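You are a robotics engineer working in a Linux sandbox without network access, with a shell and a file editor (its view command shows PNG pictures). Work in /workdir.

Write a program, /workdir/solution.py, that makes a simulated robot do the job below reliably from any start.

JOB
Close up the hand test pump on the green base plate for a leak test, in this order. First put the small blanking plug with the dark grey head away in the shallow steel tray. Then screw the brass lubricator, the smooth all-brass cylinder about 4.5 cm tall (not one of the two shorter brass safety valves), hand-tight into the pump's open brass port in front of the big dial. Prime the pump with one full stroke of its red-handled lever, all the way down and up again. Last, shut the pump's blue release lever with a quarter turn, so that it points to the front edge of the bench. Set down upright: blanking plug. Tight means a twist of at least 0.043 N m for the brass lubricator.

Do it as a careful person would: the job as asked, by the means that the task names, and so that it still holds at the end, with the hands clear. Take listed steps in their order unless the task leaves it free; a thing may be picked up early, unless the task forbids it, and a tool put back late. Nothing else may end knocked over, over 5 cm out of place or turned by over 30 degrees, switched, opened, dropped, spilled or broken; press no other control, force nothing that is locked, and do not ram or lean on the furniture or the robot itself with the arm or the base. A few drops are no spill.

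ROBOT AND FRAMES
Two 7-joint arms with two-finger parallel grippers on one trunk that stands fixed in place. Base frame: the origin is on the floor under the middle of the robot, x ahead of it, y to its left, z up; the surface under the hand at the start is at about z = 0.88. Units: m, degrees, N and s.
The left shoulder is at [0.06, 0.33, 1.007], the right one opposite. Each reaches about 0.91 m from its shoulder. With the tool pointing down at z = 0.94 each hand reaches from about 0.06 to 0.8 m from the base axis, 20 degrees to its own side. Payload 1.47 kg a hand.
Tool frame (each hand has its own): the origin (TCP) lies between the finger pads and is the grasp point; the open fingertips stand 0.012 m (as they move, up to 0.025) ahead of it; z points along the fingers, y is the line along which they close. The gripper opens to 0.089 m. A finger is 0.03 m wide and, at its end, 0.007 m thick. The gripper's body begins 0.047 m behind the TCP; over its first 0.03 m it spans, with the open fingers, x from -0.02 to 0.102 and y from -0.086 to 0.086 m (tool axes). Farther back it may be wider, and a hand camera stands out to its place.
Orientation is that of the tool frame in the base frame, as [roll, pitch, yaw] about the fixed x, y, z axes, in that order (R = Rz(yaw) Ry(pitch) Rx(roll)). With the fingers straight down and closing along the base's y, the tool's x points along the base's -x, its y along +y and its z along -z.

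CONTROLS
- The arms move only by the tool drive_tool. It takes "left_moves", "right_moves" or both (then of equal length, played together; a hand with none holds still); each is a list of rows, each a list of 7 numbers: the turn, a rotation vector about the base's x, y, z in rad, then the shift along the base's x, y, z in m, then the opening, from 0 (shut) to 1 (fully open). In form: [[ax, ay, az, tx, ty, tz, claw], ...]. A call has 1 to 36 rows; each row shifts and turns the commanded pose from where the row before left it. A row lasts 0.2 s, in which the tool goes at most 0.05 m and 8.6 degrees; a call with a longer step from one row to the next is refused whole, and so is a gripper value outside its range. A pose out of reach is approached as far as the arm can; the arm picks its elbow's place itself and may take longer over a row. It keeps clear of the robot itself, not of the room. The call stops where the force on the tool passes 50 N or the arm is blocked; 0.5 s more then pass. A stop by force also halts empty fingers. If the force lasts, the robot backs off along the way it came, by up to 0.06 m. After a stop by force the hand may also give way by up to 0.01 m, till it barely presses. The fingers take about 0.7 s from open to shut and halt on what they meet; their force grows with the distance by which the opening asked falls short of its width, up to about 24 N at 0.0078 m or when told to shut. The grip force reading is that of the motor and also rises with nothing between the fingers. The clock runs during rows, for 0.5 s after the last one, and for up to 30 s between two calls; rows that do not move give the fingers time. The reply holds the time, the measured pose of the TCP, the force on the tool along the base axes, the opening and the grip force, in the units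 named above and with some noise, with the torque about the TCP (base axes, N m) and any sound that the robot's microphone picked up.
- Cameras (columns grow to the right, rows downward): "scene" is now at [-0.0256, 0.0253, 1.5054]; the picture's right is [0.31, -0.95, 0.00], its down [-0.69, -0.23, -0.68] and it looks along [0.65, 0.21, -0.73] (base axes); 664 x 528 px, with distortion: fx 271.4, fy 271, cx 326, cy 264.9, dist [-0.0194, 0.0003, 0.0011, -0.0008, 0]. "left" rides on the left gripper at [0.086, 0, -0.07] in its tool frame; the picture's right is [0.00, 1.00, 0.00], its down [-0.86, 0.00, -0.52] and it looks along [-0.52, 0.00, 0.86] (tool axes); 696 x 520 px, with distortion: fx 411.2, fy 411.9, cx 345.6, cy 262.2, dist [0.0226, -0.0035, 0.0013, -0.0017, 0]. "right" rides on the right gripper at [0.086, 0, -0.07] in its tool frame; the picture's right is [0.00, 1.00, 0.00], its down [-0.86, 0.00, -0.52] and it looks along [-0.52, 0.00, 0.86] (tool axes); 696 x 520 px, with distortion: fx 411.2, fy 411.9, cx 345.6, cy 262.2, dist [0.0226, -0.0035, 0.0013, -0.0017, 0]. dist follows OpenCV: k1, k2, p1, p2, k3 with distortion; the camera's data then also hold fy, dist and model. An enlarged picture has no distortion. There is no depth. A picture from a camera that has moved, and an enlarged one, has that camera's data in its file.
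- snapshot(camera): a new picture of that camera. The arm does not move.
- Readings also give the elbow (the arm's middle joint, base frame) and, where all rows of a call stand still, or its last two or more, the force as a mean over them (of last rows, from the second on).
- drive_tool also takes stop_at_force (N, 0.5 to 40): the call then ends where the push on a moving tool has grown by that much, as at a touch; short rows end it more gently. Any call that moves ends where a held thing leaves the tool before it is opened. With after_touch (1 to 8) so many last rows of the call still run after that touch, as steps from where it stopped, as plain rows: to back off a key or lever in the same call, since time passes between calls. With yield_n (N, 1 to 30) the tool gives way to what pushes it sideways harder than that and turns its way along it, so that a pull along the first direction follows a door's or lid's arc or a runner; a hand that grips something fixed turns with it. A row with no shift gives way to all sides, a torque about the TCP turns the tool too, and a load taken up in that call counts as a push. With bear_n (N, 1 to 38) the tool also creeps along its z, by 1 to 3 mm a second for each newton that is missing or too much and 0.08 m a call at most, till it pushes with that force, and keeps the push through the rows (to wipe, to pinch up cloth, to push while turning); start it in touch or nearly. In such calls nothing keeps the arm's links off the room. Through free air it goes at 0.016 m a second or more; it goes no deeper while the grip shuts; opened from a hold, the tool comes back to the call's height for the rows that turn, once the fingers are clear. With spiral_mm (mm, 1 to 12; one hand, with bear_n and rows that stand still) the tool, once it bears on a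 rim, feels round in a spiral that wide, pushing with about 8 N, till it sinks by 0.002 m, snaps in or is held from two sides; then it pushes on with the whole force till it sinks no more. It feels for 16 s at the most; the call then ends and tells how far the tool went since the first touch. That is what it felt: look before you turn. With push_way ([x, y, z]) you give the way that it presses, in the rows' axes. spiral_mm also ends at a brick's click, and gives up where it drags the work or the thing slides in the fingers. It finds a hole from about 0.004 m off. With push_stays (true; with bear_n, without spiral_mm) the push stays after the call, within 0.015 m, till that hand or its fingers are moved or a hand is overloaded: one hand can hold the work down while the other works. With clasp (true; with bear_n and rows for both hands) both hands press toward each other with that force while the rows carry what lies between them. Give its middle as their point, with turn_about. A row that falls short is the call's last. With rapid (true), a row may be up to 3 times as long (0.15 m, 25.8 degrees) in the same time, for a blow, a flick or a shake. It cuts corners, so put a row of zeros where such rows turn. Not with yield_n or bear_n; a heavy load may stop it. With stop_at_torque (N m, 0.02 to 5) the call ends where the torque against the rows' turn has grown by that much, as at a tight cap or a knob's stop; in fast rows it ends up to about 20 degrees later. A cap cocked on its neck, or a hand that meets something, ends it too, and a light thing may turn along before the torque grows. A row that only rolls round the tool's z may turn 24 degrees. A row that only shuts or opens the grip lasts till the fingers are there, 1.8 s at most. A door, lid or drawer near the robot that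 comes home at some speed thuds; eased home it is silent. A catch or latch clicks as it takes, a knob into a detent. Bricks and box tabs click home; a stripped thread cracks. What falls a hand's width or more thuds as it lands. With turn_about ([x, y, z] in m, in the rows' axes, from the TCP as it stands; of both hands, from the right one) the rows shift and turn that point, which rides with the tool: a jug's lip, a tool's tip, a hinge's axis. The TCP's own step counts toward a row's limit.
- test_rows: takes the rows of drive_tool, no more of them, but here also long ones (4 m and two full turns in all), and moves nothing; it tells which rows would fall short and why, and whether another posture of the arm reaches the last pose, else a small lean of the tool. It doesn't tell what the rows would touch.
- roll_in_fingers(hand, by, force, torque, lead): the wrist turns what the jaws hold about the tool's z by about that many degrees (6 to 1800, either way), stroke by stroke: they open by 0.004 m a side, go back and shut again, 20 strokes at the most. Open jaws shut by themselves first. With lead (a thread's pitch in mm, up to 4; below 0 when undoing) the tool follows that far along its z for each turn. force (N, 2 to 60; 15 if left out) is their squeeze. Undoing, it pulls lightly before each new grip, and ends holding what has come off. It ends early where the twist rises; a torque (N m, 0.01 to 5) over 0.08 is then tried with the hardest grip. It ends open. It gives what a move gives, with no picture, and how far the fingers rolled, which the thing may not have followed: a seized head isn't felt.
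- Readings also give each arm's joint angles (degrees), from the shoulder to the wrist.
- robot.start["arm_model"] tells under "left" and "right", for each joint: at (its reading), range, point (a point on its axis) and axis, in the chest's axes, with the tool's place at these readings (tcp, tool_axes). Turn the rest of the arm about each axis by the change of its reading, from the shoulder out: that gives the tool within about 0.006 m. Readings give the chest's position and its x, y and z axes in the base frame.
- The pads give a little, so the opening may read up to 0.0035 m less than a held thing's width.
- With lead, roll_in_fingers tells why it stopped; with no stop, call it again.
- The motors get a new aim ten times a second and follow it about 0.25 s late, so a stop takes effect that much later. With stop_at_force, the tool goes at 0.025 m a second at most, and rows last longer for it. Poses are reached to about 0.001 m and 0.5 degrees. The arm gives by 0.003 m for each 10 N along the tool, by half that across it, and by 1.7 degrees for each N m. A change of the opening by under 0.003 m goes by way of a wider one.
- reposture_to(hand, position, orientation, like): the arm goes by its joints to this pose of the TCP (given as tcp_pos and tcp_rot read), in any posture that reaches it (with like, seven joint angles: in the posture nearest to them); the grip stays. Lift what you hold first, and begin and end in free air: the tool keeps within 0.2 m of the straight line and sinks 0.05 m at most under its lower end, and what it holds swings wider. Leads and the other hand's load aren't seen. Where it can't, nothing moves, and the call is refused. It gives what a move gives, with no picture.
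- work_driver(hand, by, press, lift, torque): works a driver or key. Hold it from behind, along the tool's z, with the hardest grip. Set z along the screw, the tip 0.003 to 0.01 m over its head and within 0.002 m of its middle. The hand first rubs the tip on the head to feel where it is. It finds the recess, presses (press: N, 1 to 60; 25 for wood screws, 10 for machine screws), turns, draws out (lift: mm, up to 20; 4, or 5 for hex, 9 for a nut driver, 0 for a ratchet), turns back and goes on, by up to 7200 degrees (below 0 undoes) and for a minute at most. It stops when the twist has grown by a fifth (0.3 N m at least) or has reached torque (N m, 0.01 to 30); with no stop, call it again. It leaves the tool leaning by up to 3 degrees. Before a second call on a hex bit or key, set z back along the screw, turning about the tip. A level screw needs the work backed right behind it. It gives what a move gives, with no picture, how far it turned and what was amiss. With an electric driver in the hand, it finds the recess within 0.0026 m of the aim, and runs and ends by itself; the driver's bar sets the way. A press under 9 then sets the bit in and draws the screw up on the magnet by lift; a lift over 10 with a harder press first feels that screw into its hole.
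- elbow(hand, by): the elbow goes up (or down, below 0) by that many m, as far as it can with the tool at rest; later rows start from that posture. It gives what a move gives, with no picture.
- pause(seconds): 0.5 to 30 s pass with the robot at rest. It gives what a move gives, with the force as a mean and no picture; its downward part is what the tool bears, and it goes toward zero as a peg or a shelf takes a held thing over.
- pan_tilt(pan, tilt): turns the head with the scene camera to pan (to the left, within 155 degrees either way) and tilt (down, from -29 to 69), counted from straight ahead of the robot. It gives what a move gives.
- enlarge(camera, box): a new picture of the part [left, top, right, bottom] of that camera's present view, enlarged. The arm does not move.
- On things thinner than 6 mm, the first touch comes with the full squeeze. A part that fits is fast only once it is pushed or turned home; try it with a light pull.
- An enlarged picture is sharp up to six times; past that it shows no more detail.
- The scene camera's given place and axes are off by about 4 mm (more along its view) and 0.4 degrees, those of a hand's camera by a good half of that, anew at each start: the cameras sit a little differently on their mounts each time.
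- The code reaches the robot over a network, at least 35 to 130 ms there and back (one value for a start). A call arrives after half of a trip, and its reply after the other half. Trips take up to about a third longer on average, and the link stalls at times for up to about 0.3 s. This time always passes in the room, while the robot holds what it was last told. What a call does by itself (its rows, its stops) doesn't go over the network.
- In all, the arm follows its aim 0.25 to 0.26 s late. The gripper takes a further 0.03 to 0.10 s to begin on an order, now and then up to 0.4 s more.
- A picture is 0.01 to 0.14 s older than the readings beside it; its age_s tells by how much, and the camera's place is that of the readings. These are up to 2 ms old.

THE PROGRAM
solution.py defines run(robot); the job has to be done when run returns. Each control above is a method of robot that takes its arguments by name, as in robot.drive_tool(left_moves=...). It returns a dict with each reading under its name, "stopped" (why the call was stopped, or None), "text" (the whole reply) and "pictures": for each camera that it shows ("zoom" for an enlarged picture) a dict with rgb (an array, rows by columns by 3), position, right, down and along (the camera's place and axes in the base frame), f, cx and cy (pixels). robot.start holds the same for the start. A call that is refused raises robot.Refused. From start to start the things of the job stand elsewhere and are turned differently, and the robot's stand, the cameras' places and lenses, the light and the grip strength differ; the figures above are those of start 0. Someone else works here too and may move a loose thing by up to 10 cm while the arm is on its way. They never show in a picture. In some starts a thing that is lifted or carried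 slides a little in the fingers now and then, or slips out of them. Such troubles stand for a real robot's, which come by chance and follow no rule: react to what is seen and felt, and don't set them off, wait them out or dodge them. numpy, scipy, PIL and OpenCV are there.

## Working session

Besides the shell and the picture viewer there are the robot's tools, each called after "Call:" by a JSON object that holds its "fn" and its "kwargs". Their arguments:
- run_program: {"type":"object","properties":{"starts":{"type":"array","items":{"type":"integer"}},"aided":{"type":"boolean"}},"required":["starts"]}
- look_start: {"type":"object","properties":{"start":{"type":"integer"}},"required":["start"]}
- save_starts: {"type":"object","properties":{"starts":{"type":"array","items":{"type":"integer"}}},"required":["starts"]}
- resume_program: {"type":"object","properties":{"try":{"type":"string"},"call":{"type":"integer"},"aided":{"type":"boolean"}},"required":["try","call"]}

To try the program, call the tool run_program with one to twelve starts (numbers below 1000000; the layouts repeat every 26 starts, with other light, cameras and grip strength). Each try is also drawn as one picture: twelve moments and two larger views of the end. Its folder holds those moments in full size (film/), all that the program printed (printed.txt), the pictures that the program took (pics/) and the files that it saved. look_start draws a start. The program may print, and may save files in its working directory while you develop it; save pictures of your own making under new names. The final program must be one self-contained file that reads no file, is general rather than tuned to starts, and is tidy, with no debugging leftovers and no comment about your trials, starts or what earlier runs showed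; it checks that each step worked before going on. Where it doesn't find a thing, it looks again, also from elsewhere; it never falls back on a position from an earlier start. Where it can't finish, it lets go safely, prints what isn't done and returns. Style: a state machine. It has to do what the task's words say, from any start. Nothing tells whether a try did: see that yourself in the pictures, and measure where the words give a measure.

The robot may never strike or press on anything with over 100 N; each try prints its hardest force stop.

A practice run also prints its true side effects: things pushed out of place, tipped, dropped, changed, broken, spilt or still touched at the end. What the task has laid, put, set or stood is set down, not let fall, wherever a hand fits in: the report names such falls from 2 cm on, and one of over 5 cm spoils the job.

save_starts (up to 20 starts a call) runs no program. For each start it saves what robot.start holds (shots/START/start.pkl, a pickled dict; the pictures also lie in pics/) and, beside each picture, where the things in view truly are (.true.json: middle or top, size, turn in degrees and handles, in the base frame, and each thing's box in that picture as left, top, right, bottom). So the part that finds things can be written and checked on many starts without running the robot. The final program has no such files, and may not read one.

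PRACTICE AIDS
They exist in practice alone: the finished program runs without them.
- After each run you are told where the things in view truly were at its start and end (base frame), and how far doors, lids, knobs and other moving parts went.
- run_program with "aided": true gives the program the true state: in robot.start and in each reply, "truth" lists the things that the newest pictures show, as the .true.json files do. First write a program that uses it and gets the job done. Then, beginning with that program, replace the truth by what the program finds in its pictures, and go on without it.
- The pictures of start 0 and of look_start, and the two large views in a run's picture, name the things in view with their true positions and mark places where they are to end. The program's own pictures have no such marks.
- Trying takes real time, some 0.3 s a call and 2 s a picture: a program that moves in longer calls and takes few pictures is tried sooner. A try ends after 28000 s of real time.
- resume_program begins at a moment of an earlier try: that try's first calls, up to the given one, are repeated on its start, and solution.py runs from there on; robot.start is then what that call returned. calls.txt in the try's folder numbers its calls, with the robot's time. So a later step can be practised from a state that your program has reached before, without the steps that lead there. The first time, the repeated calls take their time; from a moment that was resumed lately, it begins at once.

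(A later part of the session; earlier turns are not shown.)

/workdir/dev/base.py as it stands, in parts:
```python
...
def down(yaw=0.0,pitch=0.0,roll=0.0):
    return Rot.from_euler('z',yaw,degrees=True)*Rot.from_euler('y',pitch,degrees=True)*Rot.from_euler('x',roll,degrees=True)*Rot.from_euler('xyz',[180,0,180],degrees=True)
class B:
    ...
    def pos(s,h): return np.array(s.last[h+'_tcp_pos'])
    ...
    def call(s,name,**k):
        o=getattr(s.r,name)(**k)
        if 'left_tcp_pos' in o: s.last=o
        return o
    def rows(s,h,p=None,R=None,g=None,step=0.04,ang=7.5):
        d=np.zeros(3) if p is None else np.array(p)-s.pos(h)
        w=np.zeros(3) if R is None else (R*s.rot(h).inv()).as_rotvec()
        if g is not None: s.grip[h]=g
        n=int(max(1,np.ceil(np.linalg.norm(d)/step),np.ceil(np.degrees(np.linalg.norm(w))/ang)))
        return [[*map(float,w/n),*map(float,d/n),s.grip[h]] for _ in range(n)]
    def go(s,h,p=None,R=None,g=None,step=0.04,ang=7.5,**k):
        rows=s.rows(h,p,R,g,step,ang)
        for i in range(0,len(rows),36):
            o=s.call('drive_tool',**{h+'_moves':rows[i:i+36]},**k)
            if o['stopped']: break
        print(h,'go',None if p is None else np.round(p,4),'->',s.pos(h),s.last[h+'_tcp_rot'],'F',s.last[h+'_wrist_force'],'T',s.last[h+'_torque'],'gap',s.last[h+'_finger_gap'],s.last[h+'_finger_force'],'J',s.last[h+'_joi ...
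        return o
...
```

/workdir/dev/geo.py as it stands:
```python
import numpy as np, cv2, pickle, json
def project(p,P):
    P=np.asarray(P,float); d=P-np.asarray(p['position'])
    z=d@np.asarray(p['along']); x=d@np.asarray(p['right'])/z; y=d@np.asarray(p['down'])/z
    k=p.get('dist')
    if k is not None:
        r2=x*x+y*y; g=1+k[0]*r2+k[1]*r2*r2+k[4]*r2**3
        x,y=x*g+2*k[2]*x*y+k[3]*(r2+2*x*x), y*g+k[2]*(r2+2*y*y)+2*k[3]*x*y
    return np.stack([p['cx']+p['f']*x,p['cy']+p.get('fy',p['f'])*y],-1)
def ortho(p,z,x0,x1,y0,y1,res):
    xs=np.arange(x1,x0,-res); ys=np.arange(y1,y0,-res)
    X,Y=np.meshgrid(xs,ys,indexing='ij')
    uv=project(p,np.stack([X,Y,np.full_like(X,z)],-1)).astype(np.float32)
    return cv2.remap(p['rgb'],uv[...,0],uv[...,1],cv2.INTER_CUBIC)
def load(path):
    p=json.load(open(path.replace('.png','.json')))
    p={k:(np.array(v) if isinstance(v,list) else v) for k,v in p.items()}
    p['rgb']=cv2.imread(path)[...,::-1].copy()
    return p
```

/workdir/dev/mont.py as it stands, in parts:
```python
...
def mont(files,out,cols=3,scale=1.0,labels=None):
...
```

View /workdir/view/a.png

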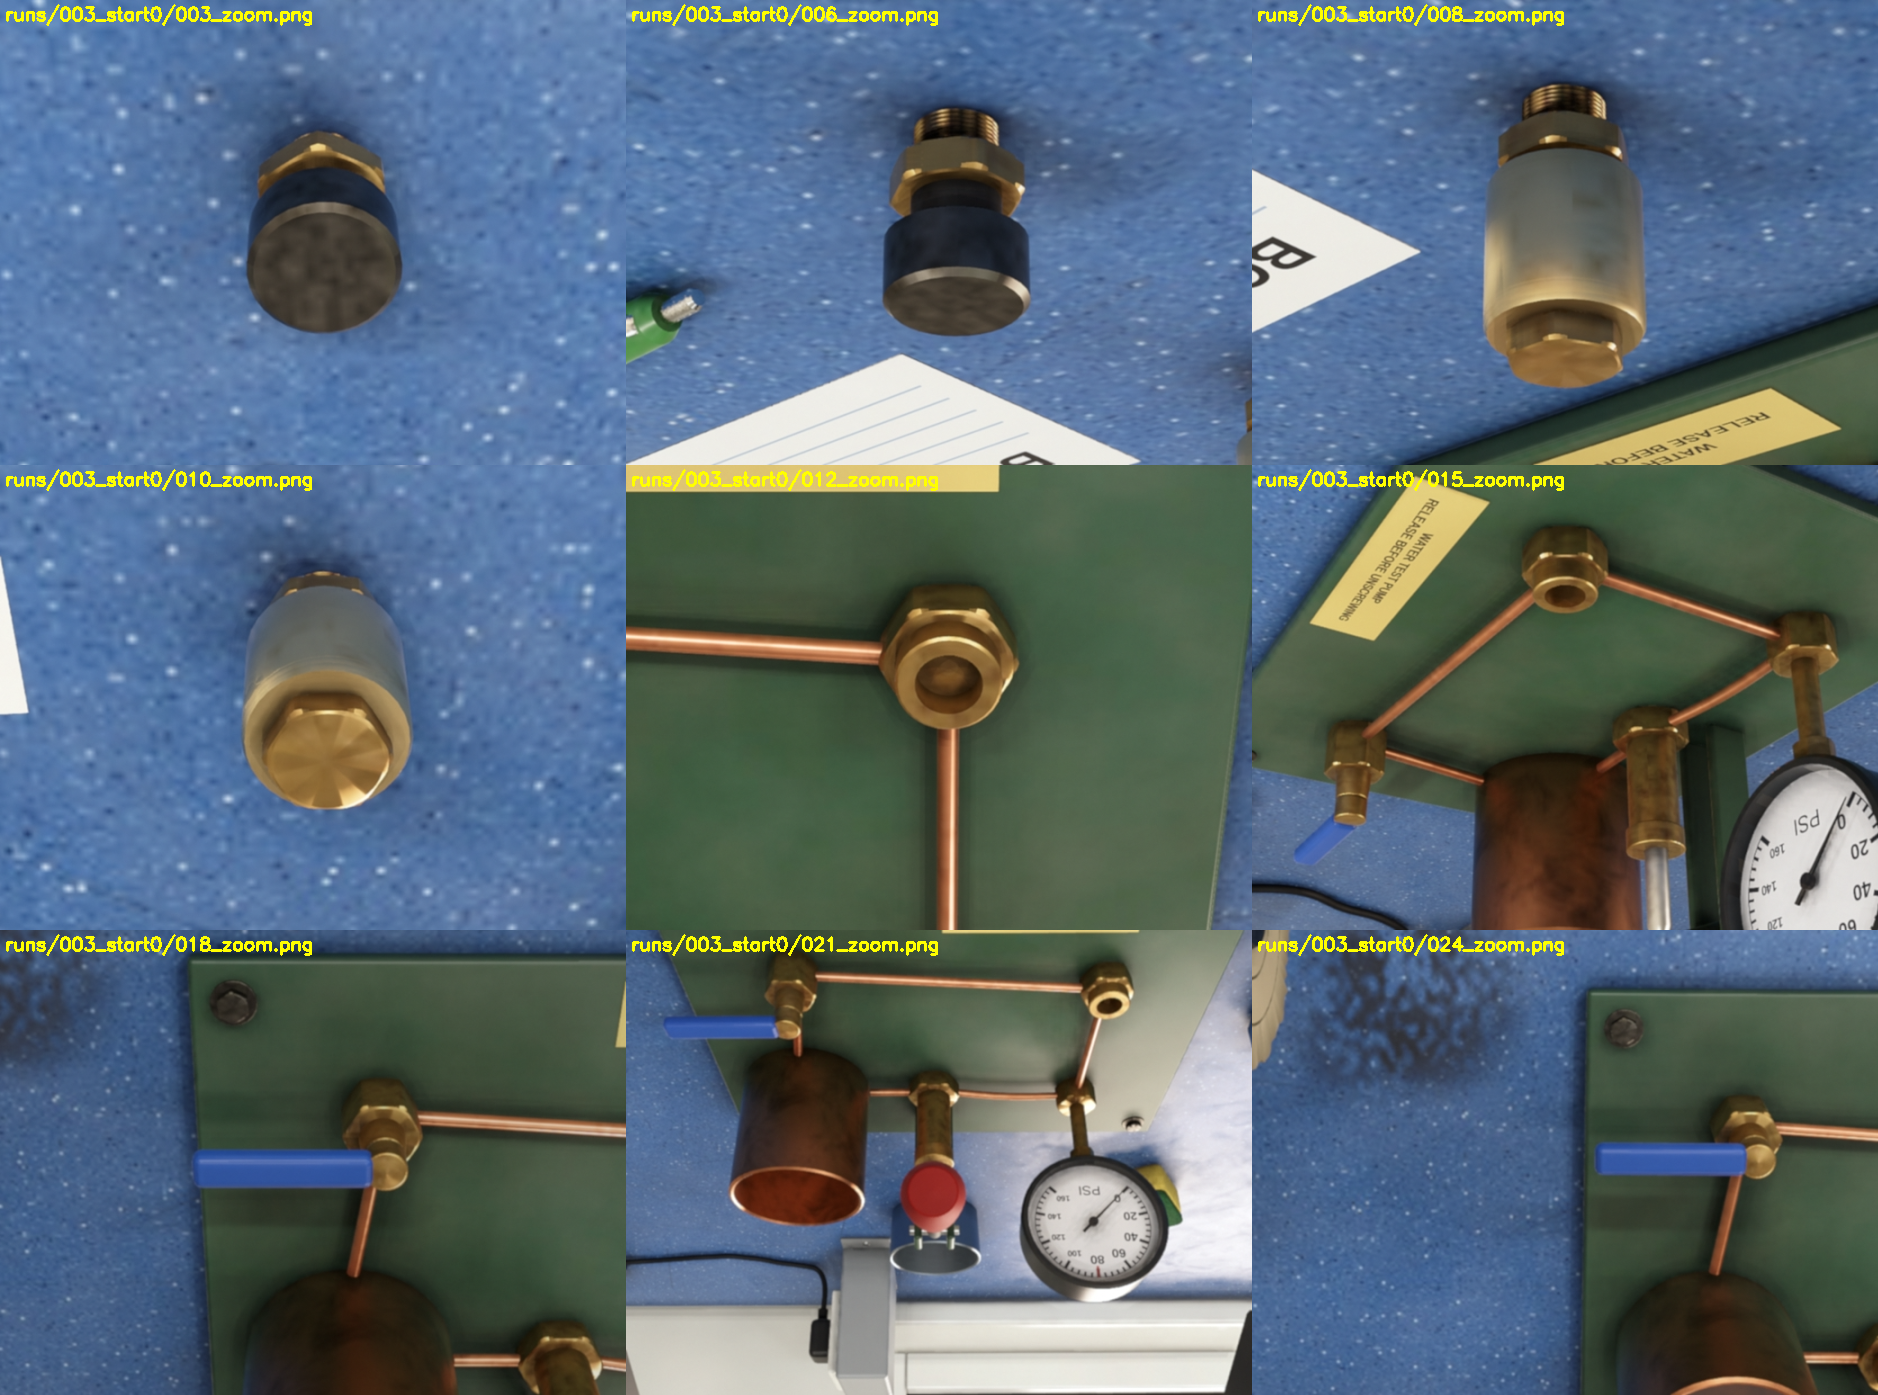

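```bash
cd /workdir && cat > dev/truth.py <<'E'
import json
def truth(s):
    th={}
    for c in ['scene','left','right']:
        for t in json.load(open(f'/workdir/shots/{s}/pics/000_{c}.true.json'))['things']:
            th.setdefault(t['name']+('_top' if 'top' in t else ''),t)
    return th
if __name__=='__main__':
  import numpy as np
  for s in range(26):
    t=truth(s); tr=t.get('steel parts tray_top'); p=t['blanking plug']['centre']; l=t['brass lubricator']['centre']; po=t['test port']['centre']
    f=lambda q: round(float(np.hypot(q[0]-.06,q[1]-.33)),3)
    print(s,tr['top'],tr['yaw'],f(tr['top']),'| plug',p[:2],f(p),'| lub',l[:2],f(l),'| port',po[:2],f(po))
E
python3 dev/truth.py
```

```text
0 [0.576, 0.212, 0.883] -91.0 0.529 | plug [0.328, 0.107] 0.349 | lub [0.441, 0.1] 0.445 | port [0.595, 0.065] 0.597
1 [0.758, 0.233, 0.883] 12.0 0.705 | plug [0.449, 0.241] 0.399 | lub [0.495, 0.05] 0.517 | port [0.595, 0.015] 0.621
2 [0.584, 0.233, 0.883] 44.0 0.533 | plug [0.242, 0.4] 0.195 | lub [0.4, 0.139] 0.39 | port [0.595, 0.015] 0.621
3 [0.48, 0.174, 0.883] -124.0 0.448 | plug [0.182, 0.433] 0.16 | lub [0.35, 0.167] 0.333 | port [0.545, 0.015] 0.578
4 [0.672, 0.248, 0.883] -21.0 0.617 | plug [0.371, 0.318] 0.311 | lub [0.486, 0.05] 0.51 | port [0.595, 0.015] 0.621
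5 [0.699, 0.253, 0.883] -118.0 0.644 | plug [0.407, 0.501] 0.387 | lub [0.4, 0.228] 0.355 | port [0.595, 0.065] 0.597
6 [0.272, 0.251, 0.883] -20.0 0.226 | plug [0.394, 0.108] 0.401 | lub [0.35, 0.096] 0.373 | port [0.545, 0.015] 0.578
7 [0.606, 0.111, 0.883] -82.0 0.588 | plug [0.244, 0.133] 0.27 | lub [0.448, 0.0] 0.509 | port [0.595, -0.035] 0.648
8 [0.491, 0.156, 0.883] -150.0 0.465 | plug [0.316, 0.197] 0.288 | lub [0.482, 0.0] 0.536 | port [0.595, -0.035] 0.648
9 [0.72, 0.201, 0.883] 39.0 0.672 | plug [0.302, 0.267] 0.25 | lub [0.461, 0.05] 0.489 | port [0.595, 0.015] 0.621
10 [0.548, 0.147, 0.883] 81.0 0.521 | plug [0.16, 0.085] 0.265 | lub [0.279, 0.05] 0.355 | port [0.545, 0.015] 0.578
11 [0.7, 0.191, 0.883] 0.0 0.655 | plug [0.258, 0.16] 0.261 | lub [0.422, 0.05] 0.458 | port [0.545, 0.015] 0.578
12 [0.313, 0.277, 0.883] 12.0 0.258 | plug [0.216, 0.389] 0.167 | lub [0.4, 0.144] 0.388 | port [0.595, 0.015] 0.621
13 [0.502, 0.231, 0.883] -36.0 0.453 | plug [0.326, 0.244] 0.28 | lub [0.488, 0.05] 0.511 | port [0.595, 0.015] 0.621
14 [0.611, 0.245, 0.883] 34.0 0.558 | plug [0.317, 0.28] 0.262 | lub [0.486, 0.05] 0.51 | port [0.595, 0.015] 0.621
15 [0.561, 0.179, 0.883] 113.0 0.523 | plug [0.269, 0.33] 0.209 | lub [0.396, 0.0] 0.471 | port [0.545, -0.035] 0.607
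16 [0.608, 0.172, 0.883] 17.0 0.57 | plug [0.352, 0.542] 0.361 | lub [0.35, 0.185] 0.324 | port [0.545, 0.015] 0.578
17 [0.743, 0.169, 0.883] 4.0 0.702 | plug [0.372, 0.525] 0.368 | lub [0.4, 0.149] 0.385 | port [0.595, 0.015] 0.621
18 [0.527, 0.263, 0.883] -113.0 0.472 | plug [0.221, 0.29] 0.166 | lub [0.4, 0.146] 0.387 | port [0.595, 0.065] 0.597
19 [0.643, 0.14, 0.883] -37.0 0.613 | plug [0.265, 0.168] 0.261 | lub [0.463, 0.0] 0.521 | port [0.595, -0.035] 0.648
20 [0.566, 0.257, 0.883] -125.0 0.511 | plug [0.266, 0.467] 0.247 | lub [0.35, 0.097] 0.372 | port [0.545, 0.015] 0.578
21 [0.643, 0.187, 0.883] 117.0 0.6 | plug [0.314, 0.368] 0.257 | lub [0.386, 0.05] 0.43 | port [0.545, 0.015] 0.578
22 [0.562, 0.126, 0.883] 78.0 0.542 | plug [0.393, 0.134] 0.386 | lub [0.443, 0.0] 0.506 | port [0.595, -0.035] 0.648
23 [0.654, 0.191, 0.883] -101.0 0.61 | plug [0.35, 0.265] 0.297 | lub [0.4, 0.137] 0.391 | port [0.595, -0.035] 0.648
24 [0.614, 0.218, 0.883] -7.0 0.565 | plug [0.212, 0.431] 0.182 | lub [0.4, 0.201] 0.364 | port [0.595, 0.015] 0.621
25 [0.502, 0.211, 0.883] 172.0 0.458 | plug [0.374, 0.446] 0.335 | lub [0.4, 0.182] 0.371 | port [0.595, 0.015] 0.621
```

```bash
cd /workdir && cat > dev/p2.py <<'E'
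def run(robot):
    b=B(robot)
    b.go('right',[0.3,-0.33,1.25])
    b.call('pan_tilt',pan=22,tilt=15)
    def shot():
        b.call('enlarge',camera='scene',box=[326-130,265-120,326+130,265+87])
        print('POSE',list(b.pos('left')),b.last['left_tcp_rot'],b.last['left_finger_gap'])
    b.go('left',[0.33,0.17,1.36],down(22)); shot()
    for g in (0.5,0.27,0.0):
        b.go('left',g=g); b.call('pause',seconds=0.6); shot()
    b.go('left',[0.33,0.17,1.36],down(112),g=0.5); shot()
    b.go('left',[0.33,0.30,1.0],down(22))
    for g in (1.0,0.7,0.5,0.35,0.25,0.12,0.0):
        b.go('left',[0.33,0.30,0.915],down(22),g=g); b.call('pause',seconds=0.5)
        o=b.go('left',[0.33,0.30,0.885],step=0.002,stop_at_force=3)
        print('TOUCH',g,b.pos('left'),b.last['left_finger_gap'],b.last['left_wrist_force'])
        b.go('left',[0.33,0.30,0.915])
    b.go('left',[0.33,0.30,1.0])
    b.call('snapshot',camera='left')
    b.go('left',g=0.27); b.call('pause',seconds=0.5)
    b.call('snapshot',camera='left')
    o=robot.test_rows(left_moves=b.rows('left',[0.76,0.23,0.93],down(0),step=0.05)); print(o)
    o=robot.test_rows(left_moves=[[0,0,0,0.5,0,0,0.5]]); print(o)
    o=b.call('elbow',hand='left',by=0.1); print(o['text'])
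E
cat dev/base.py dev/p2.py > solution.py
```

```text
(no output)
```

Call:
{"fn": "run_program", "kwargs": {"starts": [0], "aided": true}}

```text
start 0: the program ran to its end; ended at 59 s after 52 calls; force stops 0; side effects: none; picture: runs/004_start0/film.png
truly, at the start (base frame, m): blanking plug middle [0.328, 0.107, 0.895], turned -176.0 degrees; steel parts tray top [0.576, 0.212, 0.883], turned -91.0 degrees; test port middle [0.595, 0.065, 0.898], turned -90.0 degrees; pump lever middle [0.584, -0.03, 1.033], turned to -0.0 degrees (shut 0.0, open 30.0); release lever middle [0.585, -0.131, 0.929], turned to 90.0 degrees (shut 0.0, open 90.0); rubber stamp middle [0.411, -0.15, 0.919], turned -80.0 degrees; brass lubricator middle [0.441, 0.1, 0.902], turned -90.0 degrees; pen middle [0.341, -0.03, 0.885], turned -85.0 degrees; index card middle [0.426, -0.015, 0.88], turned -87.0 degrees; polishing mop middle [0.48, -0.39, 0.985], turned to 0.0 degrees (shut 0.0, open 360.0); steel parts tray middle [0.576, 0.212, 0.891], turned -1.0 degrees
truly, at the end (base frame, m): steel parts tray top [0.576, 0.212, 0.883], turned -91.0 degrees; test port middle [0.595, 0.065, 0.898], turned -90.0 degrees; pump lever middle [0.584, -0.03, 1.033], turned to -0.0 degrees (shut 0.0, open 30.0); release lever middle [0.585, -0.131, 0.929], turned to 90.0 degrees (shut 0.0, open 90.0); brass lubricator middle [0.441, 0.1, 0.902], turned -90.0 degrees; steel parts tray middle [0.576, 0.212, 0.891], turned -1.0 degrees; bent copper pipe middle [0.56, 0.467, 0.887], turned -90.0 degrees; polishing mop middle [0.48, -0.39, 0.985], turned to 0.0 degrees (shut 0.0, open 360.0); pressure gauge middle [0.552, 0.533, 0.89], turned -89.0 degrees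; thick copper pipe middle [0.544, 0.555, 0.887], turned -90.0 degrees; pen middle [0.341, -0.03, 0.885], turned -85.0 degrees; index card middle [0.426, -0.015, 0.88], turned -87.0 degrees; polisher switch middle [0.412, -0.383, 0.908], turned to 0.0 degrees (shut 0.0, open 50.0); ink pad middle [0.29, -0.425, 0.888], turned -90.0 degrees; rubber stamp middle [0.411, -0.15, 0.919], turned -80.0 degrees; sooty valve middle [0.708, 0.479, 0.896], turned -90.0 degrees
truly, parts that move: pump lever turns from 0 (shut) to 30 (open) degrees: -0 at the start, -0 to -0 on the way, -0 at the end; release lever turns from 0 (shut) to 90 (open) degrees: 90 at the start, 90 to 90 on the way, 90 at the end; polishing mop turns from 0 (shut) to 360 (open) degrees: 0 at the start, 0 to 0 on the way, 0 at the end; polisher switch turns from 0 (shut) to 50 (open) degrees: 0 at the start, 0 to 0 on the way, 0 at the end
.0]}, {'name': 'brass lubricator', 'centre': [0.441, 0.1, 0.902], 'size': [0.024, 0.024, 0.045], 'yaw': -90.0, 'tilt': 0, 'foot_top_z': [0.88, 0.925]}, {'name': 'steel parts tray', 'centre': [0.576, 0.212, 0.891], 'size': [0.15, 0.1, 0.022], 'yaw': -1.0, 'tilt': 0, 'foot_top_z': [0.88, 0.902]}, {'name': 'bent copper pipe', 'centre': [0.56, 0.467, 0.887], 'size': [0.101, 0.077, 0.015], 'yaw': -90.0, 'tilt': 1, 'foot_top_z': [0.879, 0.896]}, {'name': 'polishing mop', 'centre': [0.48, -0.39, 0.985], 'moves': 'turns', 'axis': [0.0, -1.0, 0.0], 'pivot': [0.48, -0.39, 0.985], 'now': 0.0, 'shut_open': [0.0, 360.0]}, {'name': 'pressure gauge', 'centre': [0.552, 0.533, 0.89], 'size': [0.101, 0.162, 0.019], 'yaw': -89.0, 'tilt': 5, 'foot_top_z': [0.873, 0.907]}, {'name': 'thick copper pipe', 'centre': [0.544, 0.555, 0.887], 'size': [0.134, 0.155, 0.015], 'yaw': -90.0, 'tilt':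 1, 'foot_top_z': [0.879, 0.896]}, {'name': 'pen', 'centre': [0.341, -0.03, 0.885], 'size': [0.142, 0.012, 0.01], 'yaw': -85.0, 'tilt': 0, 'foot_top_z': [0.88, 0.89]}, {'name': 'index card', 'centre': [0.426, -0.015, 0.88], 'size': [0.127, 0.076, 0.0], 'yaw': -87.0, 'tilt': 0, 'foot_top_z': [0.88, 0.88]}, {'name': 'thin copper pipe', 'centre': [0.57, 0.549, 0.882], 'size': [0.047, 0.151, 0.005], 'yaw': -90.0, 'tilt': 0, 'foot_top_z': [0.879, 0.885]}, {'name': 'polisher switch', 'centre': [0.412, -0.383, 0.908], 'handles': [[0.405, -0.38, 0.908]], 'moves': 'turns', 'axis': [0.0, 0.0, 1.0], 'pivot': [0.427, -0.39, 0.908], 'now': 0.0, 'shut_open': [0.0, 50.0]}, {'name': 'ink pad', 'centre': [0.29, -0.425, 0.888], 'size': [0.11, 0.144, 0.016], 'yaw': -90.0, 'tilt': 0, 'foot_top_z': [0.88, 0.896]}], 'pictures': {}}
t: 59.2
left_tcp_pos: [0.3312, 0.3001, 0.999]
left_tcp_rot: [179.7, 0.1, -157.6]
left_wrist_force: [1.0, -0.2, 0.0]
left_torque: [-0.02, -0.01, 0.01]
left_finger_gap: 0.024
left_finger_force: 0.0
left_joint angles: [24.8, -42.8, -14.1, 146.4, -10.1, 75.8, -140.7]
left_elbow: [-0.0809, 0.4088, 1.2589]
left hand out of reach, approached as far as the arm can: row 1
right_tcp_pos: [0.2993, -0.3305, 1.2506]
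right_tcp_rot: [180.0, 0.0, -180.0]
right_wrist_force: [-0.2, 0.1, -0.1]
right_torque: [0.01, 0.01, 0.0]
right_finger_gap: 0.089
right_finger_force: 0.2
right_joint angles: [36.4, -35.8, -17.0, 97.1, -11.1, 117.0, -162.6]
right_elbow: [-0.0356, -0.4224, 1.2725]
chest position: [0.0, -0.0002, 1.007]
chest axes: [[1.0, 0.0, 0.0], [0.0, 1.0, 0.0], [0.0, 0.0, 1.0]]
head pan, tilt: [22.0, 15.0]
```

```bash
cd /workdir && grep -e POSE -e TOUCH runs/004_start0/printed.txt | sed 's/np.float64//g'; grep "^{'" runs/004_start0/printed.txt | sed "s/'truth'.*//" | cut -c1-900; grep -m3 'force' runs/004_start0/printed.txt | cut -c1-500; ls runs/004_start0/pics/*png
cat > dev/o.py <<'E'
import sys,glob,re; sys.path.insert(0,'dev')
from geo import *; from mont import mont
from scipy.spatial.transform import Rotation as Rot
poses=[l.replace('np.float64','')[5:] for l in open('runs/004_start0/printed.txt') if l.startswith('POSE')]
ims=[]
for k,(f,l) in enumerate(zip(sorted(glob.glob('runs/004_start0/pics/*zoom.png')),poses)):
    v=[float(x) for x in re.findall(r'-?\d+\.\d+',l)]
    p=load(f); R=Rot.from_euler('xyz',v[3:6],degrees=True); t=np.array(v[:3])
    a=np.arange(-0.13,0.13,0.0005); zz=np.arange(-0.22,0.04,0.0005)
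    Z,A=np.meshgrid(zz,a,indexing='ij')
    P=np.stack([0*A,A,Z],-1) if k<4 else np.stack([A,0*A,Z],-1)
    uv=project(p,(R.apply(P.reshape(-1,3))+t).reshape(P.shape)).astype(np.float32)
    im=cv2.remap(p['rgb'],uv[...,0],uv[...,1],cv2.INTER_CUBIC)[...,::-1].copy()
    for x in range(-12,13,2):
        c=int((x/100+0.13)/0.0005); cv2.line(im,(c,0),(c,520),(0,0,255) if x==0 else (0,200,255),1); cv2.putText(im,str(x),(c,515),0,0.4,(0,0,255))
    for z in range(-20,4,2):
        c=int((z/100+0.22)/0.0005); cv2.line(im,(0,c),(520,c),(0,0,255) if z==0 else (0,200,255),1); cv2.putText(im,str(z),(0,c),0,0.4,(0,0,255))
    ims.append(im)
ims.append(cv2.resize(cv2.imread(sorted(glob.glob('runs/004_start0/pics/*left.png'))[-1]),(520,388)))
mont(ims,'view/a.png',3,1)
E
python3 dev/o.py
```

```text
POSE [(0.3303), (0.1702), (1.3601)] [-180.0, 0.3, -158.0] 0.0888
POSE [(0.3306), (0.1701), (1.3596)] [179.8, 0.2, -158.0] 0.0445
POSE [(0.3306), (0.1701), (1.3596)] [179.8, 0.2, -158.0] 0.0238
POSE [(0.3306), (0.1701), (1.3596)] [179.8, 0.2, -158.0] 0.0
POSE [(0.3304), (0.1699), (1.3601)] [-179.7, 0.0, -67.9] 0.0439
TOUCH 1.0 [0.3298 0.2999 0.8924] 0.0888 [0.0, 0.0, 0.8]
TOUCH 0.7 [0.3298 0.2991 0.9009] 0.0622 [0.4, 0.3, 0.4]
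TOUCH 0.5 [0.3303 0.3    0.9036] 0.045 [-0.1, 1.4, 0.0]
TOUCH 0.35 [0.331  0.2999 0.9051] 0.0307 [-0.9, 0.1, -0.6]
TOUCH 0.25 [0.3296 0.299  0.9053] 0.0215 [-0.9, 0.5, 0.5]
TOUCH 0.12 [0.3306 0.3    0.9051] 0.0106 [-0.1, -0.1, 0.7]
TOUCH 0.0 [0.3301 0.3001 0.9045] 0.0 [0.1, -0.1, 0.1]
{'stopped': None, 'text': 'left hand would fall short: row 9 (row 9: joint 1 at its end (1 is at the shoulder); short by 0.008 m and 0.0 degrees; no clear posture reaches the last pose from here; it does with the tool turned by [0.0, -15.0, 0.0] degrees about the base axes)', 'left hand would fall short': 'row 9 (row 9: joint 1 at its end (1 is at the shoulder); short by 0.008 m and 0.0 degrees; no clear posture reaches the last pose from here; it does with the tool turned by [0.0, -15.0, 0.0] degrees about the base axes)', 
{'stopped': None, 'text': 'left hand would fall short: row 1 (row 1: joint 1 at its end (1 is at the shoulder); short by 0.092 m and 0.0 degrees; no clear posture reaches the last pose from here)', 'left hand would fall short': 'row 1 (row 1: joint 1 at its end (1 is at the shoulder); short by 0.092 m and 0.0 degrees; no clear posture reaches the last pose from here)', 
left go [0.33  0.3   0.885] -> [0.3298 0.2999 0.8924] [179.9, -0.1, -157.8] F [0.0, 0.0, 0.8] T [-0.04, -0.03, -0.01] gap 0.0888 0.2 J [57.7, -52.4, -49.1, 158.3, -40.1, 68.2, -117.7] stopped in row 13 (left hand): the force on the tool changed by as much as was asked; the commanded pose now lies on the row's line, as far along as the tool got []
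left go [0.33  0.3   0.885] -> [0.3298 0.2991 0.9009] [-179.7, -0.1, -157.8] F [0.4, 0.3, 0.4] T [-0.01, -0.02, -0.02] gap 0.0622 0.3 J [57.3, -53.1, -47.7, 157.6, -38.9, 69.3, -118.1] stopped in row 9 (left hand): the force on the tool changed by as much as was asked; the commanded pose now lies on the row's line, as far along as the tool got []
left go [0.33  0.3   0.885] -> [0.3303 0.3    0.9036] [179.9, -0.1, -157.8] F [-0.1, 1.4, 0.0] T [-0.01, 0.0, -0.03] gap 0.045 0.0 J [57.2, -52.8, -47.1, 157.2, -38.5, 69.9, -118.3] stopped in row 8 (left hand): the force on the tool changed by as much as was asked; the commanded pose now lies on the row's line, as far along as the tool got []
runs/004_start0/pics/000_left.png
runs/004_start0/pics/000_right.png
runs/004_start0/pics/000_scene.png
runs/004_start0/pics/004_zoom.png
runs/004_start0/pics/008_zoom.png
runs/004_start0/pics/011_zoom.png
runs/004_start0/pics/015_zoom.png
runs/004_start0/pics/017_zoom.png
runs/004_start0/pics/055_left.png
runs/004_start0/pics/058_left.png
```

View /workdir/view/a.png

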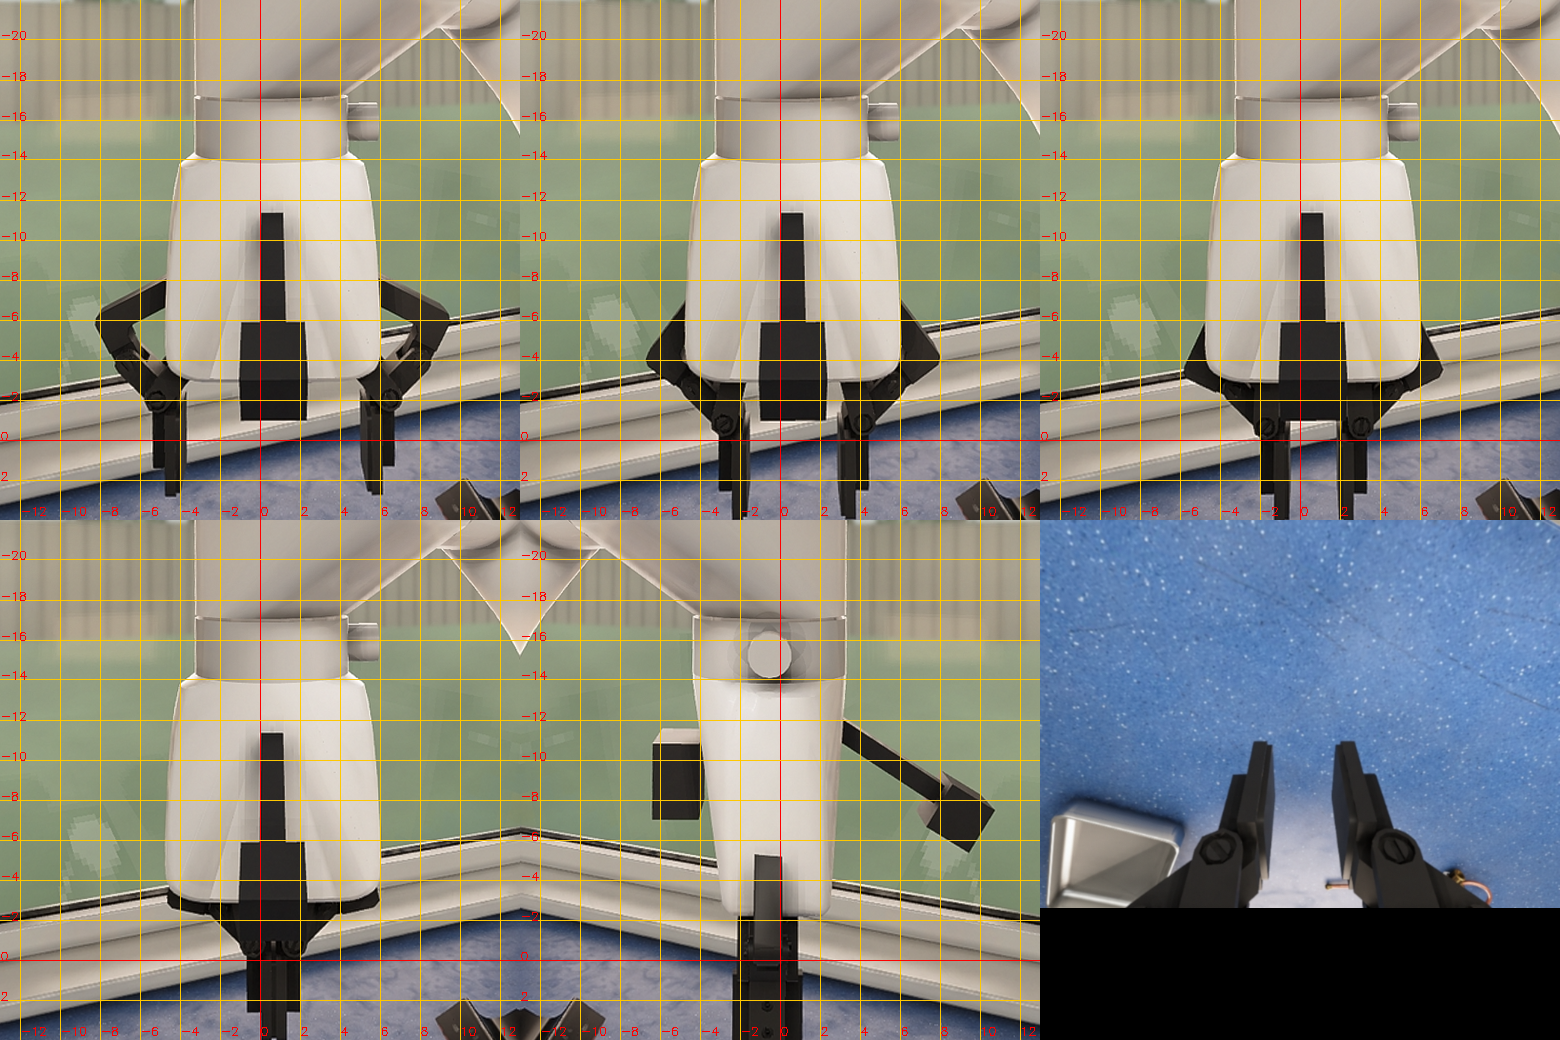

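```bash
cd /workdir && cat > dev/o.py <<'E'
import sys,glob,re; sys.path.insert(0,'dev')
from geo import *; from mont import mont
def slab(p,c,half,z0,z1,res,step):
    c=np.array([c[0],c[1],0.]); v=c-p['position']; v[2]=0; v/=np.linalg.norm(v); u=np.array([v[1],-v[0],0])
    a=np.arange(-half,half,res); zz=np.arange(z1,z0,-res)
    Z,A=np.meshgrid(zz,a,indexing='ij')
    P=c+A[...,None]*u+Z[...,None]*np.array([0,0,1.])
    uv=project(p,P).astype(np.float32)
    im=cv2.remap(p['rgb'],uv[...,0],uv[...,1],cv2.INTER_CUBIC)[...,::-1].copy()
    for x in np.arange(-half,half,step):
        k=int(round((x+half)/res)); cv2.line(im,(k,0),(k,2000),(0,200,255),1); cv2.putText(im,'%d'%round(x*1000),(k,12),0,0.4,(0,0,255))
    for z in np.arange(z1,z0,-step):
        k=int(round((z1-z)/res)); cv2.line(im,(0,k),(2000,k),(0,200,255),1); cv2.putText(im,'%d'%round((z-0.88)*1000),(0,k),0,0.4,(0,0,255))
    return im
D='runs/003_start0/pics/'
ims=[slab(load(D+'006_zoom.png'),[0.328,0.107],0.02,0.87,0.935,0.0001,0.005),slab(load(D+'008_zoom.png'),[0.441,0.1],0.02,0.87,0.935,0.0001,0.005),slab(load(D+'015_zoom.png'),[0.595,0.065],0.02,0.87,0.935,0.0001,0.005),slab(load(D+'021_zoom.png'),[0.585,-0.105],0.02,0.88,0.945,0.0001,0.005)]
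mont(ims,'view/a.png',4,1)
def top(p,z,x0,x1,y0,y1,res):
    im=ortho(p,z,x0,x1,y0,y1,res)[...,::-1].copy()
    for x in np.arange(x1,x0,-0.02):
        k=int(round((x1-x)/res)); cv2.line(im,(0,k),(2000,k),(0,200,255),1); cv2.putText(im,'%d'%round(x*1000),(0,k),0,0.4,(0,0,255))
    for y in np.arange(y1,y0,-0.02):
        k=int(round((y1-y)/res)); cv2.line(im,(k,0),(k,2000),(0,200,255),1); cv2.putText(im,'%d'%round(y*1000),(k,12),0,0.4,(0,0,255))
    return im
ims=[top(load(D+'021_zoom.png'),0.888,0.48,0.76,-0.18,0.14,0.0005),top(load(D+'021_zoom.png'),0.978,0.48,0.76,-0.18,0.14,0.0005),top(load(D+'000_right.png'),0.978,0.48,0.76,-0.18,0.14,0.0005),top(load(D+'018_zoom.png'),0.933,0.48,0.76,-0.18,0.14,0.0005),top(load(D+'018_zoom.png'),0.888,0.48,0.76,-0.18,0.14,0.0005),top(load(D+'000_right.png'),0.888,0.48,0.76,-0.18,0.14,0.0005)]
mont(ims,'view/b.png',3,1)
E
python3 dev/o.py
```

```text
(no output)
```

View /workdir/view/a.png

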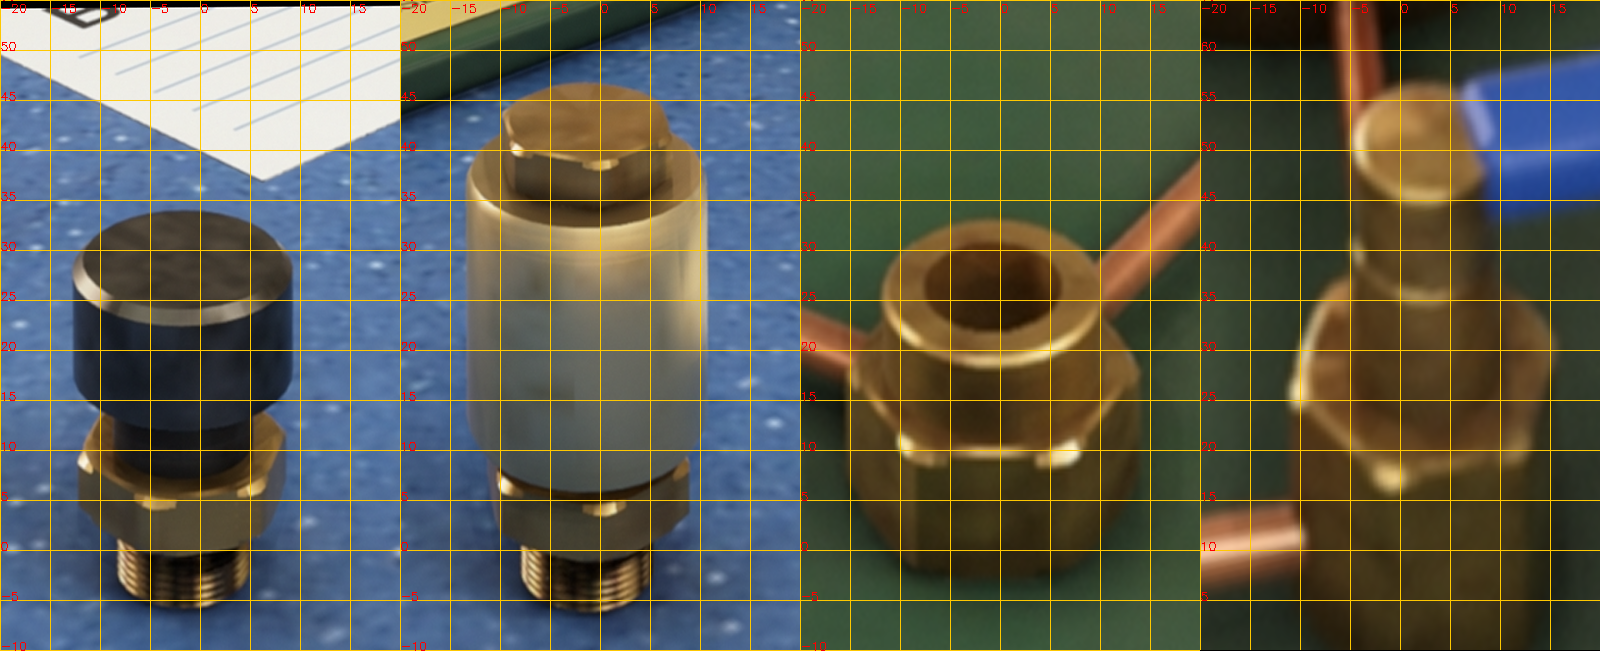

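View /workdir/view/b.png

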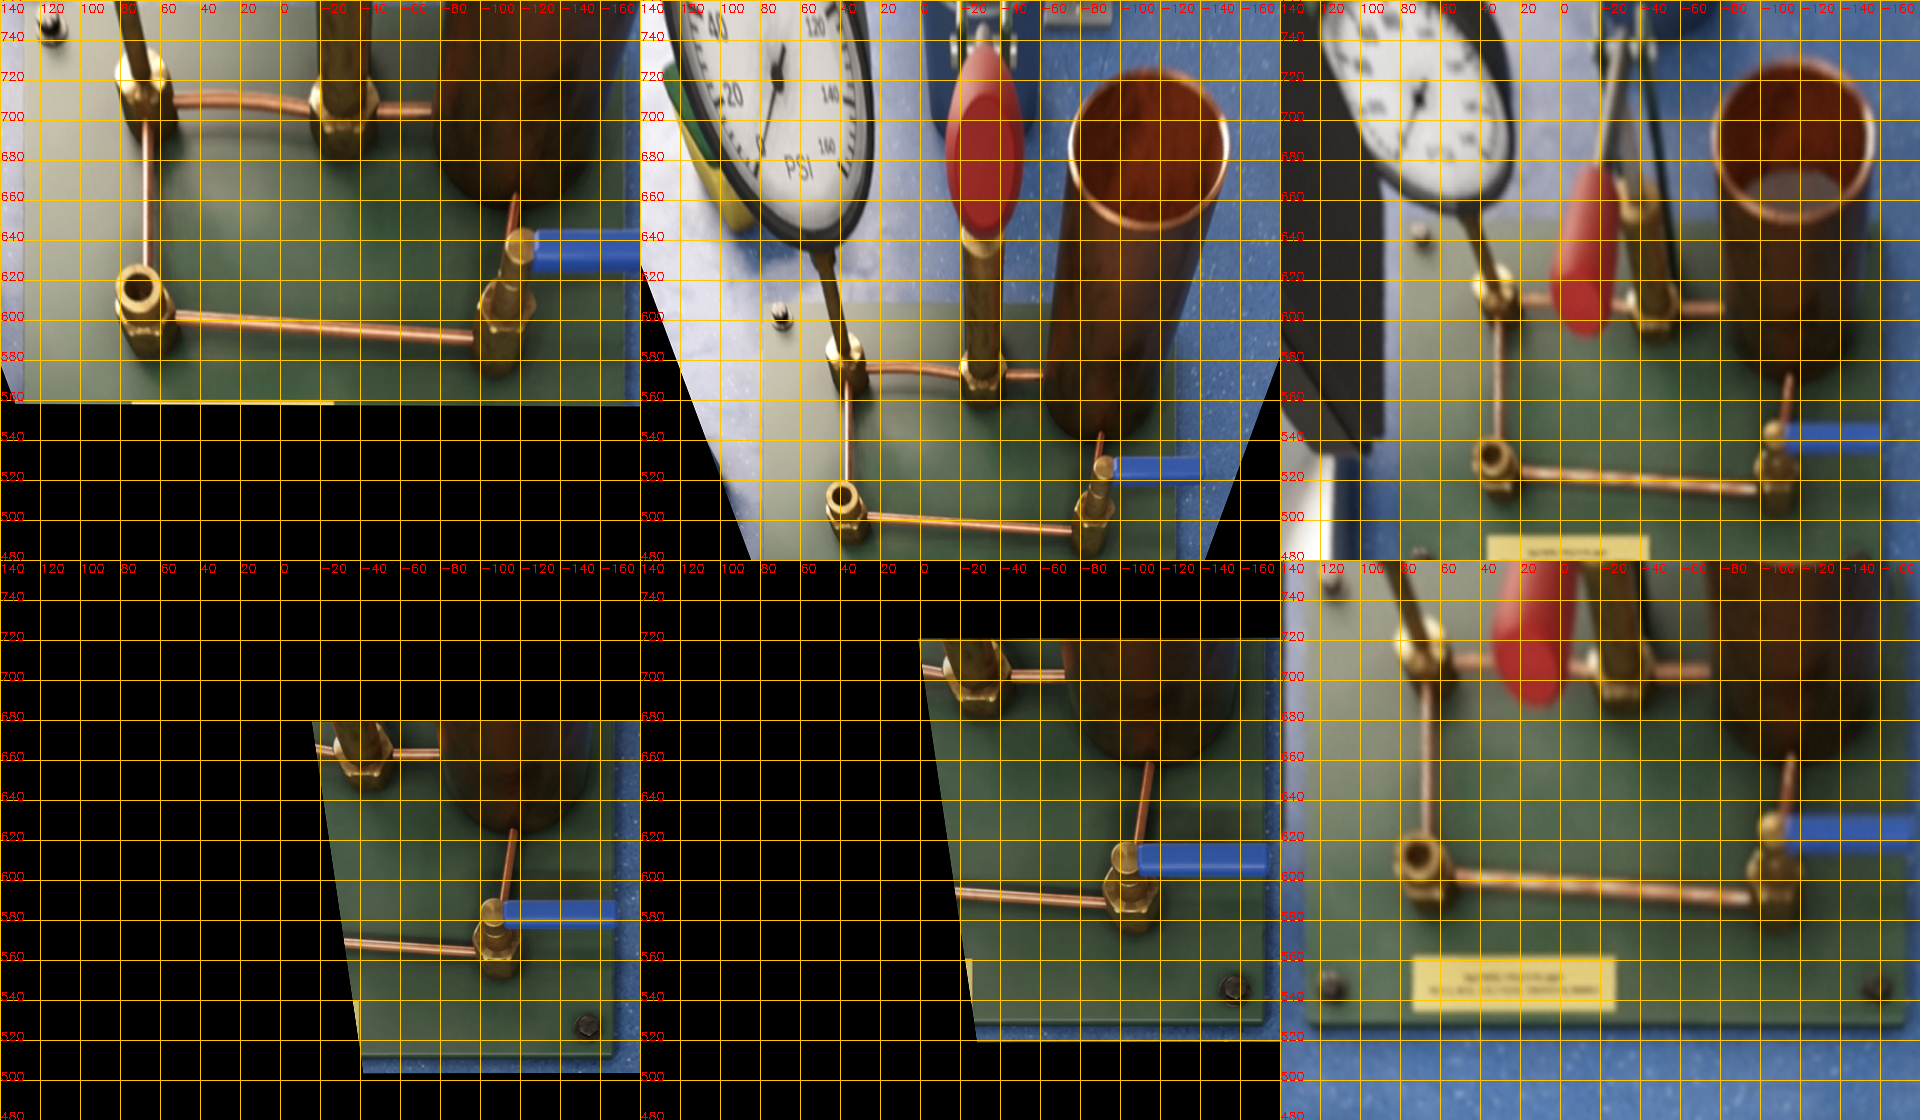

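```bash
cd /workdir && cat > dev/p3.py <<'E'
def short(o):
    return ' | '.join(l for l in o['text'].split('\n') if not l.startswith(('right','chest','head','left_elbow')))
def run(robot):
    b=B(robot)
    L=np.array([0.441,0.1,0.88]); port=np.array([0.595,0.065,0.908])
    b.go('right',[0.3,-0.33,1.25])
    b.go('left',L+[0,0,0.13],down(0),g=0.55)
    b.call('snapshot',camera='left')
    b.go('left',L+[0,0,0.043],down(0),step=0.02)
    b.go('left',L+[0,0,0.043],down(0),step=0.02)
    b.call('snapshot',camera='left')
    b.go('left',g=0.33)
    print(short(b.call('drive_tool',left_moves=[[0]*6+[g] for g in (0.29,0.25,0.2,0.1,0,0)]))); b.grip['left']=0
    b.call('snapshot',camera='left')
    b.go('left',L+[0,0,0.10],down(0),step=0.02)
    b.go('left',port+[0,0,0.043+0.025],down(0),step=0.03)
    b.call('snapshot',camera='left')
    b.go('left',port+[0,0,0.043+0.004],down(0),step=0.02)
    b.go('left',port+[0,0,0.043+0.004],down(0),step=0.02)
    b.call('enlarge',camera='left',box=[246,260,446,410])
    print(short(b.go('left',port+[0,0,0.043-0.008],step=0.001,stop_at_force=3)))
    print(short(b.call('drive_tool',left_moves=[[0]*7]*3,bear_n=6,spiral_mm=3)))
    b.call('enlarge',camera='left',box=[246,260,446,410])
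    for i in range(4):
        print(short(b.call('roll_in_fingers',hand='left',by=360,force=15,torque=0.07,lead=1.0)))
        b.call('enlarge',camera='left',box=[246,260,446,410])
    b.go('left',g=0.5)
    b.go('left',port+[0,0,0.15],down(0),step=0.02)
    b.call('enlarge',camera='left',box=[246,160,446,310])
E
cat dev/base.py dev/p3.py > solution.py
```

```text
(no output)
```

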